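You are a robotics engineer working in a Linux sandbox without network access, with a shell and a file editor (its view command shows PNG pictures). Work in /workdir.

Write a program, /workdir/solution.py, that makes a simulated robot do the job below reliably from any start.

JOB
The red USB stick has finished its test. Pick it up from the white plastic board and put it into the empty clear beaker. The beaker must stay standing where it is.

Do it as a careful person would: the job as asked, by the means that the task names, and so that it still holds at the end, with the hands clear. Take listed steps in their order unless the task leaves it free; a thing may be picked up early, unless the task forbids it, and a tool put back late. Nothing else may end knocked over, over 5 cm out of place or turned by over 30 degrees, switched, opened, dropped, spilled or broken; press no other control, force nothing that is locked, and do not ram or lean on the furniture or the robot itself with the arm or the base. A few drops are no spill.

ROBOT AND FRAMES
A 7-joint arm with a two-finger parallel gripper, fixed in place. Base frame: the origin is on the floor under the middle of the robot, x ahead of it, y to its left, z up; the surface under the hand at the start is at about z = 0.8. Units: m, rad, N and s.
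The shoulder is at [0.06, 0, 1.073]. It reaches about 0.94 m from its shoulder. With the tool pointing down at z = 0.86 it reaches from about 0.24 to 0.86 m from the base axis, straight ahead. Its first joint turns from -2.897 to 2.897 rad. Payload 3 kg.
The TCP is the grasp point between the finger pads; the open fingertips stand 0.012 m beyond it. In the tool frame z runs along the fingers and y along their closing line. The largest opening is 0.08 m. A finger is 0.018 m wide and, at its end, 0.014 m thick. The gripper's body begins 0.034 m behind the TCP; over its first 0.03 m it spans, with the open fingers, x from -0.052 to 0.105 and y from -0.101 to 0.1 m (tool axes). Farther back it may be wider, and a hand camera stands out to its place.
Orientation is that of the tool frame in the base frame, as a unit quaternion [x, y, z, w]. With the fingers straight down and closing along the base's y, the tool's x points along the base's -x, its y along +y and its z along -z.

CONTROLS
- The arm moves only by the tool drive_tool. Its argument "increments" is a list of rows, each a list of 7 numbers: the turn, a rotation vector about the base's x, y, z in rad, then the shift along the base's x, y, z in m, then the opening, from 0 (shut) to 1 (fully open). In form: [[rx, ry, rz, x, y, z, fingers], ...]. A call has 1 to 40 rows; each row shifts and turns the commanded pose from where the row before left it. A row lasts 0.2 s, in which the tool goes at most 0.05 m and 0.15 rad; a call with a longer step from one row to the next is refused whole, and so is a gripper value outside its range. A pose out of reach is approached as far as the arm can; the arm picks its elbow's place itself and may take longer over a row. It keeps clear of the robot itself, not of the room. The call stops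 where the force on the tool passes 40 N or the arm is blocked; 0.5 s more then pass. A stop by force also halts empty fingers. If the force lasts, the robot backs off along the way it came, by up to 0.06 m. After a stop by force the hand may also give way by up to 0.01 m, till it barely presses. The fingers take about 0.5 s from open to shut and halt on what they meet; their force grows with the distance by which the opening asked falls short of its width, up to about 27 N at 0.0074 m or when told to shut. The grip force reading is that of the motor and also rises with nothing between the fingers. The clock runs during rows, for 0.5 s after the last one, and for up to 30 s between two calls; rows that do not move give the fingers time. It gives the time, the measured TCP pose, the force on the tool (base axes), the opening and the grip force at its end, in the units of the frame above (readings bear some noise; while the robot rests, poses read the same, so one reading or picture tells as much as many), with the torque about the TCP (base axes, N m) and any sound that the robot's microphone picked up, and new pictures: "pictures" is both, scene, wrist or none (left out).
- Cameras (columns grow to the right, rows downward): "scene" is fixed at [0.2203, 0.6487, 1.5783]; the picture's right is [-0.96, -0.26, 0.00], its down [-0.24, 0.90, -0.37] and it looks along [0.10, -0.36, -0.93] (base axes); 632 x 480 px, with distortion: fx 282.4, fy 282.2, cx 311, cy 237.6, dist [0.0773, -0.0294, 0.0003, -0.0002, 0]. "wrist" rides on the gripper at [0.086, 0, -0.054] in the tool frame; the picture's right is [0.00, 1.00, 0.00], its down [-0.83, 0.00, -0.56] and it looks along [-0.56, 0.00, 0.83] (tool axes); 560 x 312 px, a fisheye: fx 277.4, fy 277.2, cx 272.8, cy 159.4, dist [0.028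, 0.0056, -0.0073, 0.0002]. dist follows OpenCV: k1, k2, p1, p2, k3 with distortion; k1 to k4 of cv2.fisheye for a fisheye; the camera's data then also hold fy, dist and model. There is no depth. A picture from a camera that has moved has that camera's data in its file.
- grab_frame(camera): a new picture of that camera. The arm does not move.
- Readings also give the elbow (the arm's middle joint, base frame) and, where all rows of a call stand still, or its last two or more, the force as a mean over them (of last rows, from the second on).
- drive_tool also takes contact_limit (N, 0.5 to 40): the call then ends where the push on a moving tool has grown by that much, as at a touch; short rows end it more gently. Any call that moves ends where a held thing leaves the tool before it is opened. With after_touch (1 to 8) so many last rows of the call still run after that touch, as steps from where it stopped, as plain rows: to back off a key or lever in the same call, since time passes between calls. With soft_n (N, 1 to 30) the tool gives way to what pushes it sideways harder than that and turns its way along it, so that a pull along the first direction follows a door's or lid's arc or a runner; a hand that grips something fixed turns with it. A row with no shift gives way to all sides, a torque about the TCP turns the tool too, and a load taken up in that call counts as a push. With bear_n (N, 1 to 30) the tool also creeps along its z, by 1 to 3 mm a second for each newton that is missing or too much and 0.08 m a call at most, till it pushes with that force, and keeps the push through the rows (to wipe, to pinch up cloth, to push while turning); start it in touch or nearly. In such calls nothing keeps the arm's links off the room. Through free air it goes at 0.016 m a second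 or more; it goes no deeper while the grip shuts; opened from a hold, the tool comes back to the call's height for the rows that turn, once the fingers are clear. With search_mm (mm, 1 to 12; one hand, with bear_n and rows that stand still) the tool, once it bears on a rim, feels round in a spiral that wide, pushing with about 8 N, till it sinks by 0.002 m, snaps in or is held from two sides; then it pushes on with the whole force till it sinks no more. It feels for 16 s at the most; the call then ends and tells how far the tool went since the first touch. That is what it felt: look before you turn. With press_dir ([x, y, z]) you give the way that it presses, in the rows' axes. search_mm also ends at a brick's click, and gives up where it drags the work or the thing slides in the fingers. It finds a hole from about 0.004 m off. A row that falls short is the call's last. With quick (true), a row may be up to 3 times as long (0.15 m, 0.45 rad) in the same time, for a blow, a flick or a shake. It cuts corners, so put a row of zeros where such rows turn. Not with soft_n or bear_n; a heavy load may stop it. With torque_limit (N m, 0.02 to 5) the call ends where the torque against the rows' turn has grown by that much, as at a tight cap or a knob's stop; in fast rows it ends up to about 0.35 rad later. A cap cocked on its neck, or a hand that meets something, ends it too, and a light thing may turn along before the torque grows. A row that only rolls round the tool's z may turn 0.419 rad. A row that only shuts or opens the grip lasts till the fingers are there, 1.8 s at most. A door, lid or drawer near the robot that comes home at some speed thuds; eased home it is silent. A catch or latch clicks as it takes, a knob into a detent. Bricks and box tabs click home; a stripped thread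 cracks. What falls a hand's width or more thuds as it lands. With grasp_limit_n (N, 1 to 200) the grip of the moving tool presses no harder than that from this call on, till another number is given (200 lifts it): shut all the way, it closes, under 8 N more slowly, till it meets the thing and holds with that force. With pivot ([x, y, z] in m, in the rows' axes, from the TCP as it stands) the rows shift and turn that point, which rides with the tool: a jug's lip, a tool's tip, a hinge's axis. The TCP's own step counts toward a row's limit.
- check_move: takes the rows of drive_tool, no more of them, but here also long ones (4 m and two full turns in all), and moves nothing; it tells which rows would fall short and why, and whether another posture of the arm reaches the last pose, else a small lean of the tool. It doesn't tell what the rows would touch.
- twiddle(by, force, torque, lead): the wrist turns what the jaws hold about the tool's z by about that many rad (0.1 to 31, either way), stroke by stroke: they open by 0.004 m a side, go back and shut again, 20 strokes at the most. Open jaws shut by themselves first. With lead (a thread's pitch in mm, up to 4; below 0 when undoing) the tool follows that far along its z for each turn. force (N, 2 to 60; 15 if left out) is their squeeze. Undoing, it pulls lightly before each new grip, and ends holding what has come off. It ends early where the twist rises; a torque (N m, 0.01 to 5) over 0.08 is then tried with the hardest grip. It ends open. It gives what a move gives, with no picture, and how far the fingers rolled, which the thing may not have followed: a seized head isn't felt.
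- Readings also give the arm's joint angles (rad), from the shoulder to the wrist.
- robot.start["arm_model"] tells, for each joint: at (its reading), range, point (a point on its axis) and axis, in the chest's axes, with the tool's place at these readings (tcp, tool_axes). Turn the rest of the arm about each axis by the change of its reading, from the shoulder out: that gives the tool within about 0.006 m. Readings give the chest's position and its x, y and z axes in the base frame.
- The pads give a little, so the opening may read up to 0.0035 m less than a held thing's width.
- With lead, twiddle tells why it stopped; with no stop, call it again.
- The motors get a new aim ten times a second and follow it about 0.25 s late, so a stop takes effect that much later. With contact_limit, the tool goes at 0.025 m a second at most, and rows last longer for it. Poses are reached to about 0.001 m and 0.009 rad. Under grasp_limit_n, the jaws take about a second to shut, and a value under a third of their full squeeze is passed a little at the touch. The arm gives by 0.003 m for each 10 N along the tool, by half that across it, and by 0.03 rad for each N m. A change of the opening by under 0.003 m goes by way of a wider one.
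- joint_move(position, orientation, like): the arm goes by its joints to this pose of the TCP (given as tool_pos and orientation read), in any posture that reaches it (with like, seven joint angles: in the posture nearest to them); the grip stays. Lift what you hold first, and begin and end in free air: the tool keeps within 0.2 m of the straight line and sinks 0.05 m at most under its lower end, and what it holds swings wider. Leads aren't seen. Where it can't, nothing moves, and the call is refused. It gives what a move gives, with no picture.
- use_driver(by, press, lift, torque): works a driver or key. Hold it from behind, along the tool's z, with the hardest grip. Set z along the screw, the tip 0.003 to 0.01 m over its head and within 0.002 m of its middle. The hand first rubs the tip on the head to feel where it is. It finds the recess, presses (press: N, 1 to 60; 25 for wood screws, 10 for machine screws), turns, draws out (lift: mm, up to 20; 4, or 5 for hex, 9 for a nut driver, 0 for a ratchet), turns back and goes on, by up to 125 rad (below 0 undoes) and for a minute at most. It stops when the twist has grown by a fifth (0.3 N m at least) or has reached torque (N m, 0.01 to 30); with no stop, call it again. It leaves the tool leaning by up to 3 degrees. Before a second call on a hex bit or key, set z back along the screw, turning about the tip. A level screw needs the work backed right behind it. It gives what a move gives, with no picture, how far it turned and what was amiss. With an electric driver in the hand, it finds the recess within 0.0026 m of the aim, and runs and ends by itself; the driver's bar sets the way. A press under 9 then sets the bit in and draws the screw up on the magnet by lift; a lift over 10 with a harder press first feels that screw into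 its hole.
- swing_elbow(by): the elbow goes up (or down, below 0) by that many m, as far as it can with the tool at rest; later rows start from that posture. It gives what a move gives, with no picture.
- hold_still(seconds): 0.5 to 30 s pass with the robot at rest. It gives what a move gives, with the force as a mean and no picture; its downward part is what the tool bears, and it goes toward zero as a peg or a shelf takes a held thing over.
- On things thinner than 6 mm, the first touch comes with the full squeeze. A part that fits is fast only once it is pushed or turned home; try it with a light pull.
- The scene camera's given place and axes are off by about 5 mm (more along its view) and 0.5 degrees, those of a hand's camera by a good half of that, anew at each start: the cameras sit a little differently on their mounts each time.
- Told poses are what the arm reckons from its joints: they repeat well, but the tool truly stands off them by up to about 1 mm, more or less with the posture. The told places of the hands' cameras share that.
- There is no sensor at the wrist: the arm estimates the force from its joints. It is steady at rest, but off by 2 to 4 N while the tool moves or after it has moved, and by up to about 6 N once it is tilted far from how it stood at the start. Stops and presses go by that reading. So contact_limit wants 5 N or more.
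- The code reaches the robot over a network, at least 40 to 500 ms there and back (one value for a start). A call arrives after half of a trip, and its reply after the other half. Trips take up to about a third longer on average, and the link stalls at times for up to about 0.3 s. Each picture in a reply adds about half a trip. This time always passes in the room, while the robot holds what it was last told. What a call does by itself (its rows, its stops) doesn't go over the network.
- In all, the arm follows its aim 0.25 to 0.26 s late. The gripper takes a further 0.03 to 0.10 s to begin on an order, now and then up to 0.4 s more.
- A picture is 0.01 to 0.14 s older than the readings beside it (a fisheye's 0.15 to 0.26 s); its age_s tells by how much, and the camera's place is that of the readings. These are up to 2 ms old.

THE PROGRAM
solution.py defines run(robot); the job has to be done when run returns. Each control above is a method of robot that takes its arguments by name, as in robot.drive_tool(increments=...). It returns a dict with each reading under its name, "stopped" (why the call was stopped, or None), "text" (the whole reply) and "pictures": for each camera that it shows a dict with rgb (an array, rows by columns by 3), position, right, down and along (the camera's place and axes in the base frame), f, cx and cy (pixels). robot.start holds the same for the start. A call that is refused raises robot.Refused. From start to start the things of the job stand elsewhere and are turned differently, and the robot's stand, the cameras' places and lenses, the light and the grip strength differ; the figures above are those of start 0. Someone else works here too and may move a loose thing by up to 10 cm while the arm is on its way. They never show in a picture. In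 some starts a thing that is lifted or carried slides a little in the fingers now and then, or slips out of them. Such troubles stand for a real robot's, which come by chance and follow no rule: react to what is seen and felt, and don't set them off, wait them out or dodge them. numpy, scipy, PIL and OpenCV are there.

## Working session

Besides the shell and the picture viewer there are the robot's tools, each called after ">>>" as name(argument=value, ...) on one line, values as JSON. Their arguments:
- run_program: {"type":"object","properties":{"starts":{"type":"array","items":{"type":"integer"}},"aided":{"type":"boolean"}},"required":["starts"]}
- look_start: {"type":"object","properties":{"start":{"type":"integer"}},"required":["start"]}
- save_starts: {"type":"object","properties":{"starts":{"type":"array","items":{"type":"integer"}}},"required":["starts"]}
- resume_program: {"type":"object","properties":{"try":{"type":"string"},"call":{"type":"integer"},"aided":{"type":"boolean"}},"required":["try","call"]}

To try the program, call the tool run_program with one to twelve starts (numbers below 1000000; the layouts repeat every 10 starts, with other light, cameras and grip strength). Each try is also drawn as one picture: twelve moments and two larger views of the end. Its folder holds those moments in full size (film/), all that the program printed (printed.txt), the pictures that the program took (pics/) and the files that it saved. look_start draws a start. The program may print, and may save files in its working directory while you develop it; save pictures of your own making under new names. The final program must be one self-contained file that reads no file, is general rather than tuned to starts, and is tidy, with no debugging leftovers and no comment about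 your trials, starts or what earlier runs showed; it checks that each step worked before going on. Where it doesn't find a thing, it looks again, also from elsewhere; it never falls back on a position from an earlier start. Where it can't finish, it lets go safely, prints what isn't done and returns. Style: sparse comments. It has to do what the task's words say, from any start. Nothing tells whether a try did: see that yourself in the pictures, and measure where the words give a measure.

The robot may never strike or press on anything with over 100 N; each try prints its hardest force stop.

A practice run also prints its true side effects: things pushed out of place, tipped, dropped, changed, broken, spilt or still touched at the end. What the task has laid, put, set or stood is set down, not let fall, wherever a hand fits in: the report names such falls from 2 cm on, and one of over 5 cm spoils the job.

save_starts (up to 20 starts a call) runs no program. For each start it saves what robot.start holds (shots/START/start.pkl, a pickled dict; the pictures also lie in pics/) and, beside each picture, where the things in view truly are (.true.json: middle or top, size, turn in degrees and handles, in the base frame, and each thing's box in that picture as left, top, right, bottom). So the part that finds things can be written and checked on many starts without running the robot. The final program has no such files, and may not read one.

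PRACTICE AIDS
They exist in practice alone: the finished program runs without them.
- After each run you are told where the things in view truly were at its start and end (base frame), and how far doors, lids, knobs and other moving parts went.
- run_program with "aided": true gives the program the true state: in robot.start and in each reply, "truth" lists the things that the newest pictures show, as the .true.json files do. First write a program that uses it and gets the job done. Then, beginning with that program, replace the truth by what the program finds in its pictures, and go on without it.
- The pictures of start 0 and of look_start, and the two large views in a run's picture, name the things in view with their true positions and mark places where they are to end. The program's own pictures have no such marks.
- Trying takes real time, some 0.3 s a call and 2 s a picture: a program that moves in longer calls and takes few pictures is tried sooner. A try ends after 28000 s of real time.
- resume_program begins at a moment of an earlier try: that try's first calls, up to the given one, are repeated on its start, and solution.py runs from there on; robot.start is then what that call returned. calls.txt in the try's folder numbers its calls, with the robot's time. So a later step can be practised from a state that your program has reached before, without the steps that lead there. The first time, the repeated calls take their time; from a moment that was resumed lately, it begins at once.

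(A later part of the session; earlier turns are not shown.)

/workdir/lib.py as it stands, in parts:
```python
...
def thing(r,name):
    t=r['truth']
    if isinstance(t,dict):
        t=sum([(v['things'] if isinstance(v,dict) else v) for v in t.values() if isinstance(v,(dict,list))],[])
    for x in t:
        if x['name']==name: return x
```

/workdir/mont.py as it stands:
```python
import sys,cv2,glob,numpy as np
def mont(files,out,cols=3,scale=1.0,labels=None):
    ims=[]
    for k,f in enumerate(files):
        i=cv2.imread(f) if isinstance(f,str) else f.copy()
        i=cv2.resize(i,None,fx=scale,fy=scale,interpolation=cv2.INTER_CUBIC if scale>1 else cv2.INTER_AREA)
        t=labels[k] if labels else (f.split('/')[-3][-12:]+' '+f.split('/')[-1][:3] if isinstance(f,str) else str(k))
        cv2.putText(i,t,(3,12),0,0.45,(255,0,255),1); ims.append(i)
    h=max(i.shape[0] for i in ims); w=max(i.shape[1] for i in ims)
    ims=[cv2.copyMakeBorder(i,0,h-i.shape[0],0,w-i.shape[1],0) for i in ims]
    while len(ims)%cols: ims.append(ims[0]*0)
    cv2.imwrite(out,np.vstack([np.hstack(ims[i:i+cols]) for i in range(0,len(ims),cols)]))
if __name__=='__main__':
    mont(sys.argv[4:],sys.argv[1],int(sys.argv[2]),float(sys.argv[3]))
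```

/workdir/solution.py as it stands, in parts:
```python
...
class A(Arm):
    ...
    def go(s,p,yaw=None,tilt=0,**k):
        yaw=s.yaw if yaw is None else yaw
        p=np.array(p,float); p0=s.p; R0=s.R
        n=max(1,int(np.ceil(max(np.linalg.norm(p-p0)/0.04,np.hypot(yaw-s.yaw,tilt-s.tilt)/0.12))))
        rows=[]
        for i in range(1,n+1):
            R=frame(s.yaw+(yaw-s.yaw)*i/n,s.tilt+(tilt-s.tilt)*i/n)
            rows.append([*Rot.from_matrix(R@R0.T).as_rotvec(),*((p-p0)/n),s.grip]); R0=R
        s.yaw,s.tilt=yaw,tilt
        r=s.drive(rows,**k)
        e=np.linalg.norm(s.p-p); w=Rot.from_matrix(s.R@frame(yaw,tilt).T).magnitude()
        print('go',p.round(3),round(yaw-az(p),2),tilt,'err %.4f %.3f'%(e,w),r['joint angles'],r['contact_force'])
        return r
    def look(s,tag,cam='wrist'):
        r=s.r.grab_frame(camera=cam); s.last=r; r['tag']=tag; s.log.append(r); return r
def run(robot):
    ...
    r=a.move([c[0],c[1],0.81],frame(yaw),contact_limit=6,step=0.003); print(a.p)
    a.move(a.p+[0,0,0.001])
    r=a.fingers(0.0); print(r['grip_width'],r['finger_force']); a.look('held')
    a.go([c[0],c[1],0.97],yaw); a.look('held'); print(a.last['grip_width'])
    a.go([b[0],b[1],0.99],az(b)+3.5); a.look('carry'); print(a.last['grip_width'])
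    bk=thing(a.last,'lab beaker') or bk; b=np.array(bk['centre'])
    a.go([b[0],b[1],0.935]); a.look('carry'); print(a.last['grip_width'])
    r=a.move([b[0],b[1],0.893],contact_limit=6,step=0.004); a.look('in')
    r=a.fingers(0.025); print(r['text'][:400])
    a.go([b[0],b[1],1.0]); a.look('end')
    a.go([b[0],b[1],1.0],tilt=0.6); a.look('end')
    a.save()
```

>>> run_program(starts=[20,21,23,26,28,29], aided=true)

```text
start 20: the program crashed; ended at 4 s after 2 calls; force stops 0; side effects: none; picture: runs/003_start20/film.png
truly, at the start (base frame, m): usb stick middle [0.316, 0.751, 0.817], turned 91.0 degrees; lab beaker middle [0.045, 0.496, 0.847], turned 15.0 degrees; folded cardboard strip middle [-0.164, 0.743, 0.852], turned 47.0 degrees
truly, at the end (base frame, m): usb stick middle [0.316, 0.751, 0.817], turned 91.0 degrees; lab beaker middle [0.045, 0.496, 0.847], turned 15.0 degrees; red test lead middle [0.361, 0.496, 0.803]; crimp pin middle [0.169, 0.403, 0.803], turned -157.0 degrees
go [0.383 0.445 1.15 ] 3.14 0.2 err 0.0016 0.004 [0.836, 0.094, 0.112, 1.714, -0.005, 1.536, 0.009] [0.7, -0.5, 0.3]
Traceback (most recent call last):
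  File "solution.py", line 28, in run
    a.go([0.06+0.55*np.cos(t),0.55*np.sin(t),1.15],t+np.pi,0.2); a.look('survey')
    ~~~~^^^^^^^^^^^^^^^^^^^^^^^^^^^^^^^^^^^^^^^^^^^^^^^^^^^^^^^
  File "solution.py", line 9, in go
    p=np.array(p,float); p0=s.p; R0=s.R
                            ^^^
  File "/workdir/lib.py", line 13, in p
    def p(s): return np.array(s.last['tool_pos'],float)
                              ~~~~~~^^^^^^^^^^^^
KeyError: 'tool_pos'

start 21: the program crashed; ended at 3 s after 2 calls; force stops 0; side effects: none; picture: runs/003_start21/film.png
truly, at the start (base frame, m): usb stick middle [0.289, 0.735, 0.817], turned 54.0 degrees; lab beaker middle [0.136, 0.419, 0.847], turned 149.0 degrees; white plastic board middle [0.287, 0.647, 0.806], turned 45.0 degrees; red test lead middle [0.396, 0.39, 0.803]; crimp pin middle [0.204, 0.297, 0.803], turned -157.0 degrees; camera target plate middle [0.48, 0.645, 0.813], turned 44.0 degrees
truly, at the end (base frame, m): usb stick middle [0.289, 0.735, 0.817], turned 54.0 degrees; lab beaker middle [0.136, 0.419, 0.847], turned 149.0 degrees; red test lead middle [0.396, 0.39, 0.803]; crimp pin middle [0.532, 0.537, 0.803], turned 76.0 degrees; camera target plate middle [0.48, 0.645, 0.813], turned 44.0 degrees; white plastic board middle [0.287, 0.647, 0.806], turned 45.0 degrees; crimp pin middle [0.204, 0.297, 0.803], turned -157.0 degrees
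go [0.371 0.453 1.15 ] 3.14 0.2 err 0.0009 0.004 [1.058, 0.094, -0.094, 1.712, 0.009, 1.534, -0.01] [-1.9, 0.3, 0.8]
Traceback (most recent call last):
  File "solution.py", line 28, in run
    a.go([0.06+0.55*np.cos(t),0.55*np.sin(t),1.15],t+np.pi,0.2); a.look('survey')
    ~~~~^^^^^^^^^^^^^^^^^^^^^^^^^^^^^^^^^^^^^^^^^^^^^^^^^^^^^^^
  File "solution.py", line 9, in go
    p=np.array(p,float); p0=s.p; R0=s.R
                            ^^^
  File "/workdir/lib.py", line 13, in p
    def p(s): return np.array(s.last['tool_pos'],float)
                              ~~~~~~^^^^^^^^^^^^
KeyError: 'tool_pos'

start 23: the program crashed; ended at 4 s after 2 calls; force stops 0; side effects: none; picture: runs/003_start23/film.png
truly, at the start (base frame, m): usb stick middle [0.254, 0.52, 0.817], turned -73.0 degrees; lab beaker middle [0.109, 0.445, 0.847], turned 159.0 degrees; folded cardboard strip middle [-0.164, 0.672, 0.852], turned 47.0 degrees
truly, at the end (base frame, m): usb stick middle [0.254, 0.52, 0.817], turned -73.0 degrees; lab beaker middle [0.109, 0.445, 0.847], turned 159.0 degrees; red test lead middle [0.361, 0.425, 0.803]; crimp pin middle [0.497, 0.572, 0.803], turned 76.0 degrees; camera target plate middle [0.445, 0.68, 0.813], turned 44.0 degrees; crimp pin middle [0.169, 0.332, 0.803], turned -157.0 degrees; white plastic board middle [0.252, 0.682, 0.806], turned 45.0 degrees
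go [0.396 0.435 1.15 ] 3.14 0.2 err 0.0010 0.004 [1.012, 0.098, -0.103, 1.71, 0.007, 1.534, -0.01] [0.1, 0.5, 0.6]
Traceback (most recent call last):
  File "solution.py", line 28, in run
    a.go([0.06+0.55*np.cos(t),0.55*np.sin(t),1.15],t+np.pi,0.2); a.look('survey')
    ~~~~^^^^^^^^^^^^^^^^^^^^^^^^^^^^^^^^^^^^^^^^^^^^^^^^^^^^^^^
  File "solution.py", line 9, in go
    p=np.array(p,float); p0=s.p; R0=s.R
                            ^^^
  File "/workdir/lib.py", line 13, in p
    def p(s): return np.array(s.last['tool_pos'],float)
                              ~~~~~~^^^^^^^^^^^^
KeyError: 'tool_pos'

start 26: the program crashed; ended at 4 s after 2 calls; force stops 0; side effects: none; picture: runs/003_start26/film.png
truly, at the start (base frame, m): usb stick middle [0.644, 0.287, 0.817], turned -37.0 degrees; lab beaker middle [0.363, 0.458, 0.847], turned -101.0 degrees; folded cardboard strip middle [0.359, 0.641, 0.852], turned 3.0 degrees
truly, at the end (base frame, m): usb stick middle [0.644, 0.287, 0.817], turned -37.0 degrees; lab beaker middle [0.363, 0.458, 0.847], turned -101.0 degrees; red test lead middle [0.556, 0.095, 0.803]; camera target plate middle [0.795, 0.216, 0.813], turned -1.0 degrees; crimp pin middle [0.354, 0.165, 0.803], turned 158.0 degrees; white plastic board middle [0.66, 0.355, 0.806], turned 0.0 degrees
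go [0.603 0.086 1.15 ] 3.14 0.2 err 0.0007 0.002 [0.778, 0.119, -0.66, 1.714, 0.065, 1.534, -0.051] [-2.8, -1.6, 3.1]
Traceback (most recent call last):
  File "solution.py", line 28, in run
    a.go([0.06+0.55*np.cos(t),0.55*np.sin(t),1.15],t+np.pi,0.2); a.look('survey')
    ~~~~^^^^^^^^^^^^^^^^^^^^^^^^^^^^^^^^^^^^^^^^^^^^^^^^^^^^^^^
  File "solution.py", line 9, in go
    p=np.array(p,float); p0=s.p; R0=s.R
                            ^^^
  File "/workdir/lib.py", line 13, in p
    def p(s): return np.array(s.last['tool_pos'],float)
                              ~~~~~~^^^^^^^^^^^^
KeyError: 'tool_pos'

start 28: the program crashed; ended at 3 s after 2 calls; force stops 0; side effects: none; picture: runs/003_start28/film.png
truly, at the start (base frame, m): usb stick middle [0.237, 0.636, 0.817], turned -46.0 degrees; lab beaker middle [-0.003, 0.664, 0.847], turned 139.0 degrees
truly, at the end (base frame, m): usb stick middle [0.237, 0.636, 0.817], turned -46.0 degrees; lab beaker middle [-0.003, 0.664, 0.847], turned 139.0 degrees; red test lead middle [0.361, 0.496, 0.803]; crimp pin middle [0.169, 0.403, 0.803], turned -157.0 degrees
go [0.357 0.463 1.15 ] 3.14 0.2 err 0.0006 0.003 [0.848, 0.098, 0.161, 1.709, -0.014, 1.536, 0.009] [-0.4, 0.0, -0.8]
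Traceback (most recent call last):
  File "solution.py", line 28, in run
    a.go([0.06+0.55*np.cos(t),0.55*np.sin(t),1.15],t+np.pi,0.2); a.look('survey')
    ~~~~^^^^^^^^^^^^^^^^^^^^^^^^^^^^^^^^^^^^^^^^^^^^^^^^^^^^^^^
  File "solution.py", line 9, in go
    p=np.array(p,float); p0=s.p; R0=s.R
                            ^^^
  File "/workdir/lib.py", line 13, in p
    def p(s): return np.array(s.last['tool_pos'],float)
                              ~~~~~~^^^^^^^^^^^^
KeyError: 'tool_pos'

start 29: the program crashed; ended at 2 s after 2 calls; force stops 0; side effects: none; picture: runs/003_start29/film.png
truly, at the start (base frame, m): usb stick middle [0.662, 0.266, 0.817], turned -101.0 degrees; lab beaker middle [0.389, 0.416, 0.847], turned 31.0 degrees; crimp pin middle [0.354, 0.115, 0.803], turned 158.0 degrees; red test lead middle [0.556, 0.045, 0.803]
truly, at the end (base frame, m): usb stick middle [0.662, 0.266, 0.817], turned -101.0 degrees; lab beaker middle [0.389, 0.416, 0.847], turned 31.0 degrees; red test lead middle [0.556, 0.045, 0.803]; camera target plate middle [0.795, 0.166, 0.813], turned -1.0 degrees; white plastic board middle [0.66, 0.305, 0.806], turned 0.0 degrees; crimp pin middle [0.354, 0.115, 0.803], turned 158.0 degrees
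go [0.606 0.064 1.15 ] 3.14 0.2 err 0.0008 0.005 [0.051, 0.098, 0.066, 1.709, -0.003, 1.539, 0.003] [-1.2, -1.4, -0.9]
Traceback (most recent call last):
  File "solution.py", line 28, in run
    a.go([0.06+0.55*np.cos(t),0.55*np.sin(t),1.15],t+np.pi,0.2); a.look('survey')
    ~~~~^^^^^^^^^^^^^^^^^^^^^^^^^^^^^^^^^^^^^^^^^^^^^^^^^^^^^^^
  File "solution.py", line 9, in go
    p=np.array(p,float); p0=s.p; R0=s.R
                            ^^^
  File "/workdir/lib.py", line 13, in p
    def p(s): return np.array(s.last['tool_pos'],float)
                              ~~~~~~^^^^^^^^^^^^
KeyError: 'tool_pos'
```

```bash
cd /workdir; sed -i "s/r=s.r.grab_frame(camera=cam); s.last=r;/r={**s.last,**s.r.grab_frame(camera=cam)}; s.last=r;/; s/^        print('go'/        if e>0.003 or w>0.02: print('go'/; s/print(r\['text'\]\[:400\])/print(r['text'][:40])/" solution.py; rm -rf runs/003*
```

```text
(no output)
```

>>> run_program(starts=[20,21,23,26,28,29], aided=true)

```text
start 20: the program ran to its end; ended at 50 s after 40 calls; force stops 0; side effects: none; picture: runs/004_start20/film.png
truly, at the start (base frame, m): usb stick middle [0.316, 0.751, 0.817], turned 91.0 degrees; lab beaker middle [0.045, 0.496, 0.847], turned 15.0 degrees; folded cardboard strip middle [-0.164, 0.743, 0.852], turned 47.0 degrees
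truly, at the end (base frame, m): usb stick middle [0.311, 0.844, 0.817], turned 91.0 degrees; lab beaker middle [0.045, 0.496, 0.847], turned 15.0 degrees; crimp pin middle [0.169, 0.403, 0.803], turned -157.0 degrees; folded cardboard strip middle [-0.164, 0.743, 0.852], turned 47.0 degrees; red test lead middle [0.361, 0.496, 0.803]; white plastic board middle [0.252, 0.753, 0.806], turned 45.0 degrees
truly, parts that move: pendant reverse key slides from 0 (shut) to 2 (open) mm: -0 at the start, -0 to -0 on the way, -0 at the end; pendant stop key slides from 0 (shut) to 2 (open) mm: -0 at the start, -0 to -0 on the way, -0 at the end; pendant power key slides from 0 (shut) to 2 (open) mm: -0 at the start, -0 to -0 on the way, -0 at the end; pendant minus key slides from 0 (shut) to 2 (open) mm: -0 at the start, -0 to -0 on the way, -0 at the end; pendant run key slides from 0 (shut) to 2 (open) mm: -0 at the start, -0 to -0 on the way, -0 at the end; emergency stop button slides from 0 (shut) to 5 (open) mm: 0 at the start, 0 to 0 on the way, 0 at the end; pendant plus key slides from 0 (shut) to 2 (open) mm: -0 at the start, -0 to -0 on the way, -0 at the end
stopped stopped in row 6: the force on the tool changed by as much as was asked; the commanded pose now lies on the row's line, as far along as the tool got
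[0.317  0.7512 0.8257]
0.0 16.9
0.0
0.0
0.0
t: 46.3
tool_pos: [0.0451, 0.4967, 0.892

start 21: the program ran to its end; ended at 43 s after 40 calls; force stops 0; side effects: none; picture: runs/004_start21/film.png
truly, at the start (base frame, m): usb stick middle [0.289, 0.735, 0.817], turned 54.0 degrees; lab beaker middle [0.136, 0.419, 0.847], turned 149.0 degrees; white plastic board middle [0.287, 0.647, 0.806], turned 45.0 degrees; red test lead middle [0.396, 0.39, 0.803]; crimp pin middle [0.204, 0.297, 0.803], turned -157.0 degrees; camera target plate middle [0.48, 0.645, 0.813], turned 44.0 degrees
truly, at the end (base frame, m): usb stick middle [0.222, 0.668, 0.817], turned 51.0 degrees; lab beaker middle [0.136, 0.419, 0.847], turned 149.0 degrees; crimp pin middle [0.204, 0.297, 0.803], turned -157.0 degrees; red test lead middle [0.396, 0.39, 0.803]; white plastic board middle [0.287, 0.647, 0.806], turned 45.0 degrees; folded cardboard strip middle [-0.129, 0.636, 0.852], turned 47.0 degrees
truly, parts that move: emergency stop button slides from 0 (shut) to 5 (open) mm: 0 at the start, 0 to 0 on the way, 0 at the end; pendant minus key slides from 0 (shut) to 2 (open) mm: -0 at the start, -0 to -0 on the way, -0 at the end; pendant reverse key slides from 0 (shut) to 2 (open) mm: -0 at the start, -0 to -0 on the way, -0 at the end; pendant run key slides from 0 (shut) to 2 (open) mm: -0 at the start, -0 to -0 on the way, -0 at the end; pendant stop key slides from 0 (shut) to 2 (open) mm: -0 at the start, -0 to -0 on the way, -0 at the end; pendant plus key slides from 0 (shut) to 2 (open) mm: -0 at the start, -0 to -0 on the way, -0 at the end; pendant power key slides from 0 (shut) to 2 (open) mm: -0 at the start, -0 to -0 on the way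, -0 at the end
stopped stopped in row 6: the force on the tool changed by as much as was asked; the commanded pose now lies on the row's line, as far along as the tool got
[0.2888 0.7352 0.8253]
0.0 20.4
0.0
0.0
0.0
t: 40.3
tool_pos: [0.136, 0.4196, 0.8929

start 23: the program ran to its end; ended at 42 s after 40 calls; force stops 0; side effects: none; picture: runs/004_start23/film.png
truly, at the start (base frame, m): usb stick middle [0.254, 0.52, 0.817], turned -73.0 degrees; lab beaker middle [0.109, 0.445, 0.847], turned 159.0 degrees; folded cardboard strip middle [-0.164, 0.672, 0.852], turned 47.0 degrees
truly, at the end (base frame, m): usb stick middle [0.11, 0.444, 0.808], turned -76.0 degrees; lab beaker middle [0.11, 0.445, 0.847], turned 159.0 degrees; crimp pin middle [0.169, 0.332, 0.803], turned -157.0 degrees; red test lead middle [0.361, 0.425, 0.803]; white plastic board middle [0.252, 0.682, 0.806], turned 45.0 degrees; folded cardboard strip middle [-0.164, 0.672, 0.852], turned 47.0 degrees
truly, parts that move: pendant reverse key slides from 0 (shut) to 2 (open) mm: -0 at the start, -0 to -0 on the way, -0 at the end; pendant stop key slides from 0 (shut) to 2 (open) mm: -0 at the start, -0 to -0 on the way, -0 at the end; pendant minus key slides from 0 (shut) to 2 (open) mm: -0 at the start, -0 to -0 on the way, -0 at the end; pendant power key slides from 0 (shut) to 2 (open) mm: -0 at the start, -0 to -0 on the way, -0 at the end; pendant run key slides from 0 (shut) to 2 (open) mm: -0 at the start, -0 to -0 on the way, -0 at the end; emergency stop button slides from 0 (shut) to 5 (open) mm: 0 at the start, 0 to 0 on the way, 0 at the end; pendant plus key slides from 0 (shut) to 2 (open) mm: -0 at the start, -0 to -0 on the way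, -0 at the end
stopped stopped in row 6: the force on the tool changed by as much as was asked; the commanded pose now lies on the row's line, as far along as the tool got
[0.2543 0.5197 0.825 ]
0.0186 39.0
0.0186
0.0186
0.0186
t: 38.7
tool_pos: [0.1095, 0.4443, 0.893

start 26: the program ran to its end; ended at 48 s after 40 calls; force stops 0; side effects: none; picture: runs/004_start26/film.png
truly, at the start (base frame, m): usb stick middle [0.644, 0.287, 0.817], turned -37.0 degrees; lab beaker middle [0.363, 0.458, 0.847], turned -101.0 degrees; folded cardboard strip middle [0.359, 0.641, 0.852], turned 3.0 degrees
truly, at the end (base frame, m): usb stick middle [0.709, 0.242, 0.817], turned -35.0 degrees; lab beaker middle [0.363, 0.458, 0.847], turned -101.0 degrees; folded cardboard strip middle [0.359, 0.641, 0.852], turned 3.0 degrees; crimp pin middle [0.354, 0.165, 0.803], turned 158.0 degrees; white plastic board middle [0.66, 0.355, 0.806], turned 0.0 degrees
truly, parts that move: pendant reverse key slides from 0 (shut) to 2 (open) mm: -0 at the start, -0 to -0 on the way, -0 at the end; pendant stop key slides from 0 (shut) to 2 (open) mm: -0 at the start, -0 to -0 on the way, -0 at the end; pendant minus key slides from 0 (shut) to 2 (open) mm: -0 at the start, -0 to -0 on the way, -0 at the end; pendant run key slides from 0 (shut) to 2 (open) mm: -0 at the start, -0 to -0 on the way, -0 at the end; pendant power key slides from 0 (shut) to 2 (open) mm: -0 at the start, -0 to -0 on the way, -0 at the end; emergency stop button slides from 0 (shut) to 5 (open) mm: 0 at the start, 0 to 0 on the way, 0 at the end; pendant plus key slides from 0 (shut) to 2 (open) mm: -0 at the start, -0 to -0 on the way, -0 at the end
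stopped stopped in row 6: the force on the tool changed by as much as was asked; the commanded pose now lies on the row's line, as far along as the tool got
[0.6437 0.2875 0.825 ]
0.0 28.7
0.0
0.0
0.0
t: 45.0
tool_pos: [0.3629, 0.4583, 0.893

start 28: the program ran to its end; ended at 45 s after 40 calls; force stops 0; side effects: none; picture: runs/004_start28/film.png
truly, at the start (base frame, m): usb stick middle [0.237, 0.636, 0.817], turned -46.0 degrees; lab beaker middle [-0.003, 0.664, 0.847], turned 139.0 degrees
truly, at the end (base frame, m): usb stick middle [0.312, 0.654, 0.817], turned -97.0 degrees; lab beaker middle [-0.003, 0.664, 0.847], turned 139.0 degrees; folded cardboard strip middle [-0.164, 0.743, 0.852], turned 47.0 degrees; white plastic board middle [0.252, 0.753, 0.806], turned 45.0 degrees; crimp pin middle [0.169, 0.403, 0.803], turned -157.0 degrees; red test lead middle [0.361, 0.496, 0.803]
truly, parts that move: pendant reverse key slides from 0 (shut) to 2 (open) mm: -0 at the start, -0 to -0 on the way, -0 at the end; pendant minus key slides from 0 (shut) to 2 (open) mm: -0 at the start, -0 to -0 on the way, -0 at the end; pendant stop key slides from 0 (shut) to 2 (open) mm: -0 at the start, -0 to -0 on the way, -0 at the end; pendant run key slides from 0 (shut) to 2 (open) mm: -0 at the start, -0 to -0 on the way, -0 at the end; pendant power key slides from 0 (shut) to 2 (open) mm: -0 at the start, -0 to -0 on the way, -0 at the end; emergency stop button slides from 0 (shut) to 5 (open) mm: 0 at the start, 0 to 0 on the way, 0 at the end; pendant plus key slides from 0 (shut) to 2 (open) mm: -0 at the start, -0 to -0 on the way, -0 at the end
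stopped stopped in row 6: the force on the tool changed by as much as was asked; the commanded pose now lies on the row's line, as far along as the tool got
[0.2375 0.6362 0.8252]
0.0 23.0
0.0
0.0
0.0
t: 41.5
tool_pos: [-0.0031, 0.6646, 0.89

start 29: the program ran to its end; ended at 49 s after 40 calls; force stops 1, the hardest at 40 N; side effects: none; picture: runs/004_start29/film.png
truly, at the start (base frame, m): usb stick middle [0.662, 0.266, 0.817], turned -101.0 degrees; lab beaker middle [0.389, 0.416, 0.847], turned 31.0 degrees; crimp pin middle [0.354, 0.115, 0.803], turned 158.0 degrees; red test lead middle [0.556, 0.045, 0.803]
truly, at the end (base frame, m): usb stick middle [0.729, 0.221, 0.817], turned -97.0 degrees; lab beaker middle [0.389, 0.416, 0.847], turned 31.0 degrees; folded cardboard strip middle [0.359, 0.591, 0.852], turned 3.0 degrees; white plastic board middle [0.66, 0.304, 0.806], turned 0.0 degrees; crimp pin middle [0.354, 0.115, 0.803], turned 158.0 degrees
truly, parts that move: pendant reverse key slides from 0 (shut) to 2 (open) mm: -0 at the start, -0 to -0 on the way, -0 at the end; pendant minus key slides from 0 (shut) to 2 (open) mm: -0 at the start, -0 to -0 on the way, -0 at the end; pendant stop key slides from 0 (shut) to 2 (open) mm: -0 at the start, -0 to -0 on the way, -0 at the end; pendant run key slides from 0 (shut) to 2 (open) mm: -0 at the start, -0 to -0 on the way, -0 at the end; pendant power key slides from 0 (shut) to 2 (open) mm: -0 at the start, -0 to -0 on the way, -0 at the end; emergency stop button slides from 0 (shut) to 5 (open) mm: 0 at the start, 0 to 0 on the way, 0 at the end; pendant plus key slides from 0 (shut) to 2 (open) mm: -0 at the start, -0 to -0 on the way, -0 at the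 end
stopped stopped in row 5: the force on the tool passed its limit at 40 N (the readings are from after the stop); the commanded pose is now the measured one
[0.6623 0.2664 0.8253]
0.0 22.9
0.0
0.0
0.0
t: 45.2
tool_pos: [0.3887, 0.416, 0.8923
```

```bash
cd /workdir; ls runs/004_start20; python3 - <<'EOF'
import pickle,sys
from lib import thing
from mont import mont
ims=[];lab=[]
for s in (20,21,26,28,29):
    L=pickle.load(open(f'runs/004_start{s}/log.pkl','rb'))
    print(s,[(r['tag'],r['t'],round(r['tool_pos'][2],2),(thing(r,'usb stick') or {}).get('centre',[0,0])[:2]) for r in L if r['tag'] in('stick','held')])
    if s in (20,28,29):
        for r in L[10:13]: ims.append(r['pictures']['wrist']['rgb'][...,::-1].copy()); lab.append(f"{s} {r['tag']} {r['t']}")
mont(ims,'v/a.png',3,0.8,lab)
EOF
cat runs/004_start29/calls.txt | sed -n 20,32p
```

```text
calls.txt
film
film.png
log.pkl
pics
printed.txt
solution.py
20 [('stick', 27.7, 1.02, [0.316, 0.751]), ('stick', 29.3, 0.95, [0.316, 0.751]), ('stick', 30.8, 0.87, [0.312, 0.816]), ('held', 36.0, 0.83, [0.311, 0.844]), ('held', 37.7, 0.97, [0.311, 0.844])]
21 [('stick', 23.2, 1.02, [0.289, 0.735]), ('stick', 24.6, 0.95, [0.289, 0.735]), ('stick', 25.9, 0.87, [0.243, 0.688]), ('held', 31.0, 0.83, [0.222, 0.668]), ('held', 32.6, 0.97, [0.222, 0.668])]
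26 [('stick', 25.0, 1.02, [0.644, 0.287]), ('stick', 29.1, 0.95, [0.644, 0.287]), ('stick', 30.3, 0.87, [0.689, 0.256]), ('held', 35.2, 0.83, [0.709, 0.242]), ('held', 36.8, 0.97, [0.709, 0.242])]
28 [('stick', 23.6, 1.02, [0.237, 0.636]), ('stick', 26.2, 0.95, [0.237, 0.636]), ('stick', 27.6, 0.87, [0.286, 0.648]), ('held', 32.4, 0.83, [0.312, 0.654]), ('held', 34.0, 0.97, [0.312, 0.654])]
29 [('stick', 24.8, 1.02, [0.662, 0.266]), ('stick', 27.6, 0.95, [0.662, 0.266]), ('stick', 29.2, 0.87, [0.715, 0.23]), ('held', 34.7, 0.83, [0.729, 0.221]), ('held', 36.4, 0.97, [0.729, 0.221])]
20 27.8 s grab_frame
21 29.2 s drive_tool
22 29.4 s grab_frame
23 30.4 s drive_tool
24 32.0 s drive_tool
25 32.9 s drive_tool
26 34.7 s drive_tool
27 34.9 s grab_frame
28 36.4 s drive_tool
29 36.6 s grab_frame
30 39.2 s drive_tool
31 39.4 s grab_frame
32 40.6 s drive_tool
```

View /workdir/v/a.png

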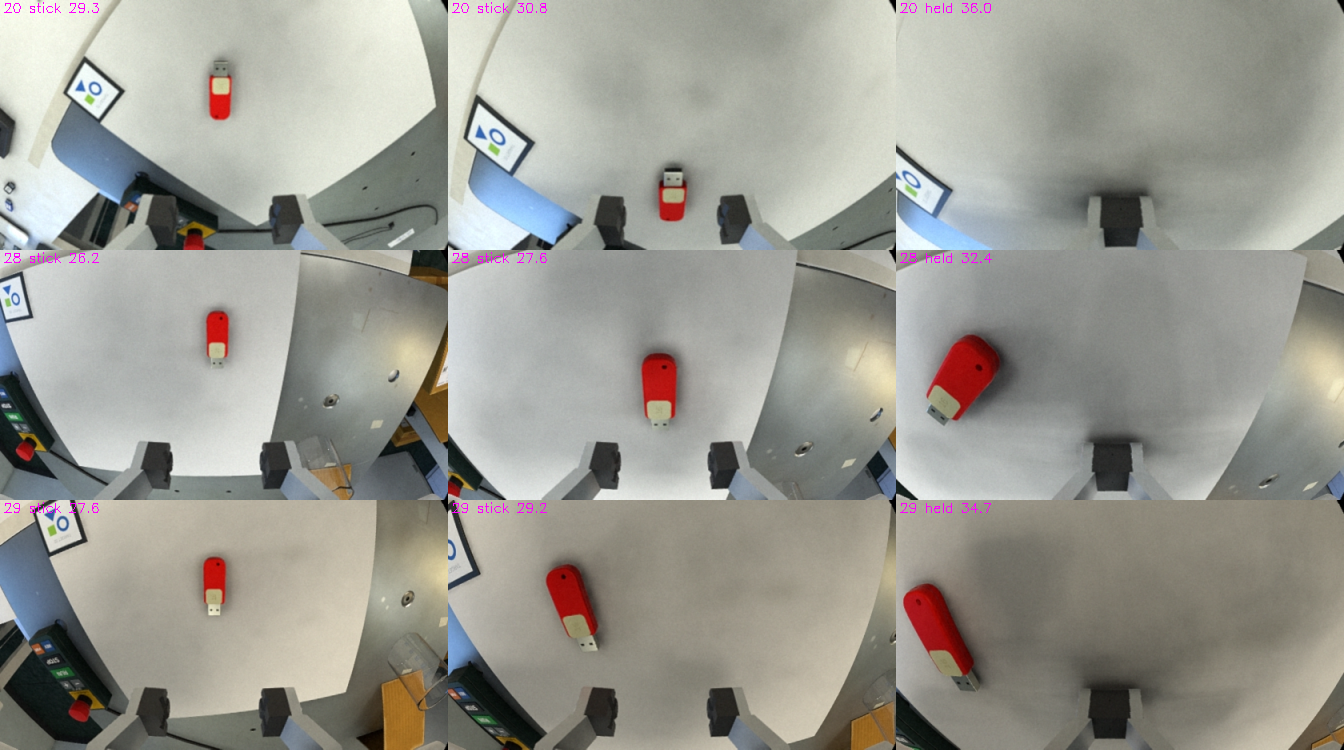

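```bash
cd /workdir; cat > vis.py <<'EOF'
import cv2
import numpy as np
from scipy.optimize import least_squares
from scipy.spatial.transform import Rotation

TABLE_Z = 0.80
BEAKER_HEIGHT, RIM_RADIUS = 0.094, 0.0345
BODY_LENGTH, BODY_WIDTH, THICKNESS, PLUG_LENGTH = 0.045, 0.020, 0.009, 0.012


def heading(angle):
    return np.array([np.cos(angle), np.sin(angle), 0.0])


class View:
    """A picture with its camera model; mount is a small shift and turn in the camera's own axes."""

    def __init__(self, picture, mount=np.zeros(6)):
        self.picture = picture
        self.rgb = np.ascontiguousarray(picture["rgb"], np.uint8)
        axes = np.array([picture[k] for k in ("right", "down", "along")], float)
        self.position = np.array(picture["position"], float) + mount[:3] @ axes
        self.axes = Rotation.from_rotvec(mount[3:]).as_matrix() @ axes
        self.focal = np.array([picture["f"], picture.get("fy", picture["f"])], float)
        self.centre = np.array([picture["cx"], picture["cy"]], float)
        k = picture.get("dist", np.zeros(4))
        if picture.get("model") == "fisheye":
            t = self.angles = np.linspace(0, 1.3, 1500)
            self.radii = t * (1 + k[0] * t**2 + k[1] * t**4 + k[2] * t**6 + k[3] * t**8)
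        else:
            self.angles = np.linspace(0, 1.05, 1500)
            t = np.tan(self.angles)
            self.radii = t * (1 + k[0] * t**2 + k[1] * t**4)

    def project(self, points):
        v = (np.asarray(points) - self.position) @ self.axes.T
        side = np.hypot(v[..., 0], v[..., 1]) + 1e-12
        radius = np.interp(np.arctan2(side, v[..., 2]), self.angles, self.radii, right=10)
        return v[..., :2] * (radius / side)[..., None] * self.focal + self.centre

    def rays(self, pixels):
        q = (np.asarray(pixels, float) - self.centre) / self.focal
        radius = np.linalg.norm(q, axis=-1, keepdims=True) + 1e-12
        angle = np.interp(radius, self.radii, self.angles)
        return np.concatenate([q / radius * np.sin(angle), np.cos(angle)], -1) @ self.axes

    def on_level(self, pixels, z):
        rays = self.rays(pixels)
        return self.position + rays * (z - self.position[2]) / np.minimum(rays[..., 2:], -0.02)

    def sample(self, image, points):
        """The image's values at a 2D array of base-frame points; NaN outside the picture."""
        pixels = self.project(points).astype(np.float32)
        return cv2.remap(image, pixels, None, cv2.INTER_LINEAR, borderValue=(np.nan,) * 4)

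    def log_grey(self):
        return np.log(cv2.GaussianBlur(self.rgb.astype(np.float32).mean(2), (0, 0), 0.6) + 12)


def find_rims(view, middle, span, z=TABLE_Z + BEAKER_HEIGHT):
    """Thin dark rings of the beaker's size at level z, as (score, centre), best first."""
    cell, count = 0.0015, 48
    pad = int(RIM_RADIUS / cell) + 6
    steps = np.arange(-int(span / cell) - pad, int(span / cell) + pad + 1) * cell
    x, y = np.meshgrid(middle[0] + steps, middle[1] + steps, indexing="ij")
    grid = np.dstack([x, y, np.full_like(x, z)])
    plan = view.sample(view.log_grey(), grid)
    size = len(steps) - 2 * pad
    score = np.zeros((size, size), np.float32)
    for angle in np.arange(count) * 2 * np.pi / count:
        def ring(offset):
            i, j = pad + np.rint(heading(angle)[:2] * (RIM_RADIUS / cell + offset)).astype(int)
            return plan[i:i + size, j:j + size]
        dip = np.minimum(ring(-3), ring(3)) - np.minimum(ring(-0.5), ring(0.5))
        score += np.nan_to_num(np.clip(dip / 0.12, -0.5, 1)) / count
    found = []
    for _ in range(3):
        i, j = np.unravel_index(score.argmax(), score.shape)
        found.append((float(score[i, j]), grid[i + pad, j + pad]))
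        score[max(i - 20, 0):i + 20, max(j - 20, 0):j + 20] = -1
    return found


def trace_rim(view, centre, radius=RIM_RADIUS, band=0.004):
    """Pixels on the middle of the dark line near the expected rim."""
    cell, gap = 0.00025, 12
    offsets = np.arange(-round(band / cell) - gap, round(band / cell) + gap + 1) * cell
    spokes = np.array([heading(a) for a in np.arange(120) * np.pi / 60])
    points = centre + spokes[:, None] * (radius + offsets)[None, :, None]
    profile = cv2.GaussianBlur(view.sample(view.log_grey(), points), (13, 1), 2.0)
    dip = np.minimum(profile[:, :-2 * gap], profile[:, 2 * gap:]) - profile[:, gap:-gap]
    dip = np.nan_to_num(dip)
    pixels = []
    for spoke, row in zip(spokes, dip):
        best = row.argmax()
        if row[best] > 0.06 and 0 < best < len(row) - 1:
            weight = np.clip(row - row[best] / 2, 0, None) * (abs(np.arange(len(row)) - best) < 8)
            pixels.append(view.project(centre + spoke * (radius + weight @ offsets[gap:-gap] / weight.sum())))
    return np.array(pixels).reshape(-1, 2)


def rim_misses(view, pixels, centre, radius):
    return np.linalg.norm(view.on_level(pixels, centre[2])[:, :2] - centre[:2], axis=1) - radius


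def fit_rim_and_mount(pictures, traces, centre):
    """Views from several sides fix the rim and the hand camera's mounting together."""
    mount_spread = np.array([0.003, 0.003, 0.005, 0.006, 0.006, 0.006])

    def misses(x):
        rim = [rim_misses(View(p, x[4:]), t, x[:3], x[3]) for p, t in zip(pictures, traces)]
        rim = np.concatenate(rim) / 0.0004
        return np.r_[rim / np.sqrt(1 + rim**2) ** 0.8, 3 * x[4:] / mount_spread]

    x = least_squares(misses, np.r_[centre, RIM_RADIUS, np.zeros(6)], x_scale=0.001).x
    fits = [np.sum(abs(rim_misses(View(p, x[4:]), t, x[:3], x[3])) < 0.001) / 120 for p, t in zip(pictures, traces)]
    return x[:3], x[3], x[4:], min(fits)
EOF
cat > t1.py <<'EOF'
import pickle,json,time,glob
from vis import *
from lib import thing
def rep(pic,b):
    v=View(pic); t=time.time()
    mid=np.array([0.25,0.35]) 
    f=find_rims(v,mid,0.65)
    good=[s for s,c in f if np.linalg.norm(c[:2]-b[:2])<0.03]; bad=[s for s,c in f if np.linalg.norm(c[:2]-b[:2])>=0.03]
    uv=v.project([b[0],b[1],0.894]); ins=0<uv[0]<v.rgb.shape[1] and 0<uv[1]<v.rgb.shape[0]
    return '%s%.2f/%.2f'%(' ' if ins else '*',max(good+[0]),max(bad))
for s in range(20):
    d=pickle.load(open(f'shots/{s}/start.pkl','rb'))
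    b=np.array([t for t in json.load(open(f'shots/{s}/pics/000_scene.true.json'))['things'] if t['name']=='lab beaker'][0]['centre'])
    print(s,[rep(d['pictures'][c],b) for c in ('scene','wrist')],end='; ' if s%2==0 else '\n')
for f in sorted(glob.glob('runs/004*/log.pkl')):
    L=pickle.load(open(f,'rb')); b=np.array(thing(L[0],'lab beaker')['centre'])
    print(f[-10:-8],' '.join(rep(r['pictures']['wrist'],b) for r in L[1:] if r['tag'] in('survey','rim','carry')))
    rims=[r['pictures']['wrist'] for r in L if r['tag']=='rim']
    for sel in ([0,1,2,3,4,5],[1,3,4],[1,2,4],[0,2,4],[1,3]):
        P=[rims[i] for i in sel]; cs=[find_rims(View(p),b,0.03)[0][1] for p in P]
        T=[trace_rim(View(p),c) for p,c in zip(P,cs)]
        c,r,m,q=fit_rim_and_mount(P,T,np.mean(cs,0))
        v=View(rims[1],m); r1=[x for x in L if x['tag']=='rim'][1]
        print('   ',sel,((c-[b[0],b[1],0.895])*1000).round(1),'r %.1f'%(r*1000),(m*1000).round(1),'%.2f'%q,v.project(r1['tool_pos']).round(1))
EOF
time python3 t1.py
```

```text
0 [' 0.87/0.30', ' 0.74/0.28']; 1 [' 0.83/0.23', ' 0.84/0.30']
2 [' 0.89/0.24', '*0.00/0.26']; 3 [' 0.97/0.24', ' 0.71/0.18']
4 [' 0.91/0.25', ' 0.95/0.26']; 5 [' 0.75/0.21', ' 0.73/0.24']
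6 [' 0.77/0.20', ' 0.79/0.23']; 7 [' 0.83/0.23', ' 0.94/0.26']
8 [' 0.74/0.32', '*0.00/0.26']; 9 [' 0.34/0.27', ' 0.81/0.20']
10 [' 0.95/0.22', '*0.00/0.17']; 11 [' 0.55/0.25', ' 0.69/0.26']
12 [' 0.78/0.27', ' 0.89/0.25']; 13 [' 0.91/0.26', '*0.00/0.25']
14 [' 0.77/0.29', ' 0.84/0.29']; 15 [' 1.00/0.30', '*0.00/0.23']
16 [' 0.81/0.22', ' 0.82/0.17']; 17 [' 0.96/0.29', '*0.00/0.23']
18 [' 0.45/0.28', ' 0.95/0.30']; 19 [' 0.00/0.19', ' 0.85/0.22']
20  0.53/0.18  0.79/0.25  0.78/0.23  0.56/0.30  0.72/0.31  0.63/0.26  0.91/0.30  0.75/0.22  0.66/0.27  0.34/0.31
    [0, 1, 2, 3, 4, 5] [ 1.  -0.7  2.6] r 33.9 [-2.2  0.2  6.3 -2.3  1.2 -2.2] 0.52 [281.2 281.7]
    [1, 3, 4] [ 1.  -0.6  0.4] r 34.2 [-1.9 -0.7  5.4 -2.2  3.  -1.9] 0.54 [280.8 282.8]
    [1, 2, 4] [ 0.8 -0.9  2.5] r 34.0 [-1.9  0.   5.3 -3.   2.2 -1.5] 0.66 [280.4 281.1]
    [0, 2, 4] [-0.2 -0.8  2. ] r 34.4 [-1.1  0.1  4.2 -1.8  2.  -0.9] 0.63 [278.  279.4]
    [1, 3] [ 1.1 -0.6  3. ] r 34.8 [-2.1  0.6  1.1 -1.6  1.6  0.2] 0.53 [280.5 274.4]
21 *0.24/0.22 *0.36/0.24  0.85/0.28  0.83/0.29  0.94/0.27  0.89/0.23  0.95/0.27  0.86/0.25  0.90/0.24  0.60/0.25
    [0, 1, 2, 3, 4, 5] [-2.3  1.3  0.8] r 34.1 [-1.1  3.8 -2.7 -0.5 -5.2 -1.4] 0.80 [270.9 261. ]
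    [1, 3, 4] [-2.2  1.4  5.2] r 32.7 [-0.3  5.1  0.9  2.1 -1.2  1.1] 0.88 [269.3 260.5]
    [1, 2, 4] [-1.6  1.2  2.9] r 33.1 [-0.6  4.3  1.4  1.8  0.1  1.2] 0.88 [270.5 262.9]
    [0, 2, 4] [-2.   0.8  0.2] r 34.0 [-0.1  2.8 -1.9  2.2  0.3  1.5] 0.88 [269.4 263.6]
    [1, 3] [-2.6  1.5 -5.1] r 34.6 [-0.2  0.4  0.8 -1.7 -0.1 -0.2] 0.82 [269.6 273.4]
23 *0.39/0.19  0.48/0.18  0.88/0.17  0.83/0.26  0.97/0.22  0.99/0.18  0.96/0.21  0.81/0.19  0.90/0.23  0.71/0.22
    [0, 1, 2, 3, 4, 5] [ 0.1 -0.7  3.2] r 33.6 [ 1.2  1.8 -1.2 -0.8 -3.1 -0.4] 0.62 [272.6 266.6]
    [1, 3, 4] [ 0.1 -0.6  6.6] r 32.3 [ 1.2  3.3  2.4  0.2 -1.6  0.4] 0.65 [272.7 266.2]
    [1, 2, 4] [ 0.1 -0.   6.5] r 32.3 [ 1.1  3.7  2.4  0.9 -0.9  1.5] 0.65 [273.2 265. ]
    [0, 2, 4] [ 1.  -1.8  4.4] r 32.8 [ 1.   1.   0.3 -0.1 -0.3  0.8] 0.64 [273.5 270. ]
    [1, 3] [-0.4 -0.2  0.5] r 33.6 [ 1.   0.6  1.2 -1.6 -1.  -0.2] 0.69 [273.6 272.4]
26  0.36/0.22  0.77/0.21  0.89/0.18  0.91/0.17  0.90/0.30  0.67/0.30  0.95/0.20  0.84/0.20  0.91/0.27  0.81/0.27
    [0, 1, 2, 3, 4, 5] [ 0.9 -2.3  7.1] r 32.0 [-0.4  5.6  3.5  1.   0.7  2.9] 0.55 [277.6 263. ]
    [1, 3, 4] [ 1.  -2.5  4.3] r 33.2 [-0.3  3.9  0.2  1.9  0.1 -0.6] 0.62 [277.3 263.7]
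    [1, 2, 4] [ 0.7 -3.1 -0. ] r 34.3 [-0.9  2.5  2.6  0.   0.3  0.5] 0.28 [279.1 270.5]
    [0, 2, 4] [ 0.5 -2.2  7. ] r 31.8 [-0.5  5.1  2.3  3.8  1.6  0.9] 0.60 [278.4 262.2]
    [1, 3] [ 0.2 -2.6 -3.4] r 35.0 [-0.5  0.6  1.1 -0.8  0.3 -0. ] 0.60 [278. 274.]
28  0.77/0.24  0.96/0.23  0.79/0.22  0.87/0.27  0.92/0.25  1.00/0.18  0.84/0.22  0.94/0.26  0.98/0.25  0.61/0.25
    [0, 1, 2, 3, 4, 5] [-0.3  0.   5.8] r 33.2 [ 0.8  1.5  0.8  1.1 -3.6 -1.5] 0.78 [271.4 271.1]
    [1, 3, 4] [-0.1 -0.1  7.9] r 32.1 [ 1.1  2.6  3.9  0.4 -1.9  0.2] 0.93 [270.8 271.9]
    [1, 2, 4] [-0.1 -0.4  7.9] r 32.3 [ 1.   2.5  3.  -0.  -0.9  0.3] 0.85 [271.3 271.3]
    [0, 2, 4] [-0.7 -0.5  6.2] r 33.3 [ 1.5  1.5  0.1  1.5 -0.1 -0.7] 0.68 [270.1 270.2]
    [1, 3] [-0.3  0.1  3.3] r 33.6 [ 1.2  0.4  0.8 -0.9 -1.5 -0.5] 0.92 [270.8 274.4]
29  0.57/0.24  0.89/0.23  0.97/0.22  0.95/0.33  1.00/0.27  0.91/0.31  0.98/0.30  0.98/0.29  0.93/0.29  0.81/0.28
    [0, 1, 2, 3, 4, 5] [3.  1.1 1.3] r 33.9 [ 1.9  2.4  3.1 -2.6 -2.4 -3.5] 0.72 [265.1 269.6]
    [1, 3, 4] [3.  1.1 2.1] r 33.5 [ 2.2  2.5  3.8 -0.4 -1.3 -0.5] 0.72 [264.2 269.6]
    [1, 2, 4] [2.6 0.9 1.5] r 33.9 [ 2.   2.   3.1 -1.3 -1.6 -0.2] 0.71 [264.7 270.4]
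    [0, 2, 4] [2.8 0.5 2.4] r 33.6 [ 1.9  1.8  4.2 -0.3 -1.4 -0.3] 0.71 [265.1 271.9]
    [1, 3] [ 3.1  1.1 -2.6] r 35.2 [ 2.2  0.6  1.2 -2.3 -1.7 -0.2] 0.74 [264.5 272.1]
real	0m25.605s
user	0m24.023s
sys	0m1.725s
```

```bash
cd /workdir; cat > t2.py <<'EOF'
import pickle,glob
from vis import *
from lib import thing
from mont import mont
ims=[]
for s in (26,29,23):
    L=pickle.load(open(f'runs/004_start{s}/log.pkl','rb')); b=np.array(thing(L[0],'lab beaker')['centre'])
    rims=[r['pictures']['wrist'] for r in L if r['tag']=='rim']
    for i in (1,2,3,4):
        v=View(rims[i]); c=find_rims(v,b,0.03)[0][1]; T=trace_rim(v,c)
        u=v.project(c).astype(int); x0,y0=u[0]-85,max(0,u[1]-85)
        im=cv2.resize(v.rgb[y0:y0+170,x0:x0+170,::-1],None,fx=2.5,fy=2.5,interpolation=cv2.INTER_CUBIC)
        for p in T: cv2.circle(im,tuple(((p-[x0,y0]+0.5)*2.5).astype(int)),1,(0,255,0),-1)
        ims.append(im)
mont(ims,'v/a.png',4)
EOF
python3 t2.py
```

```text
(no output)
```

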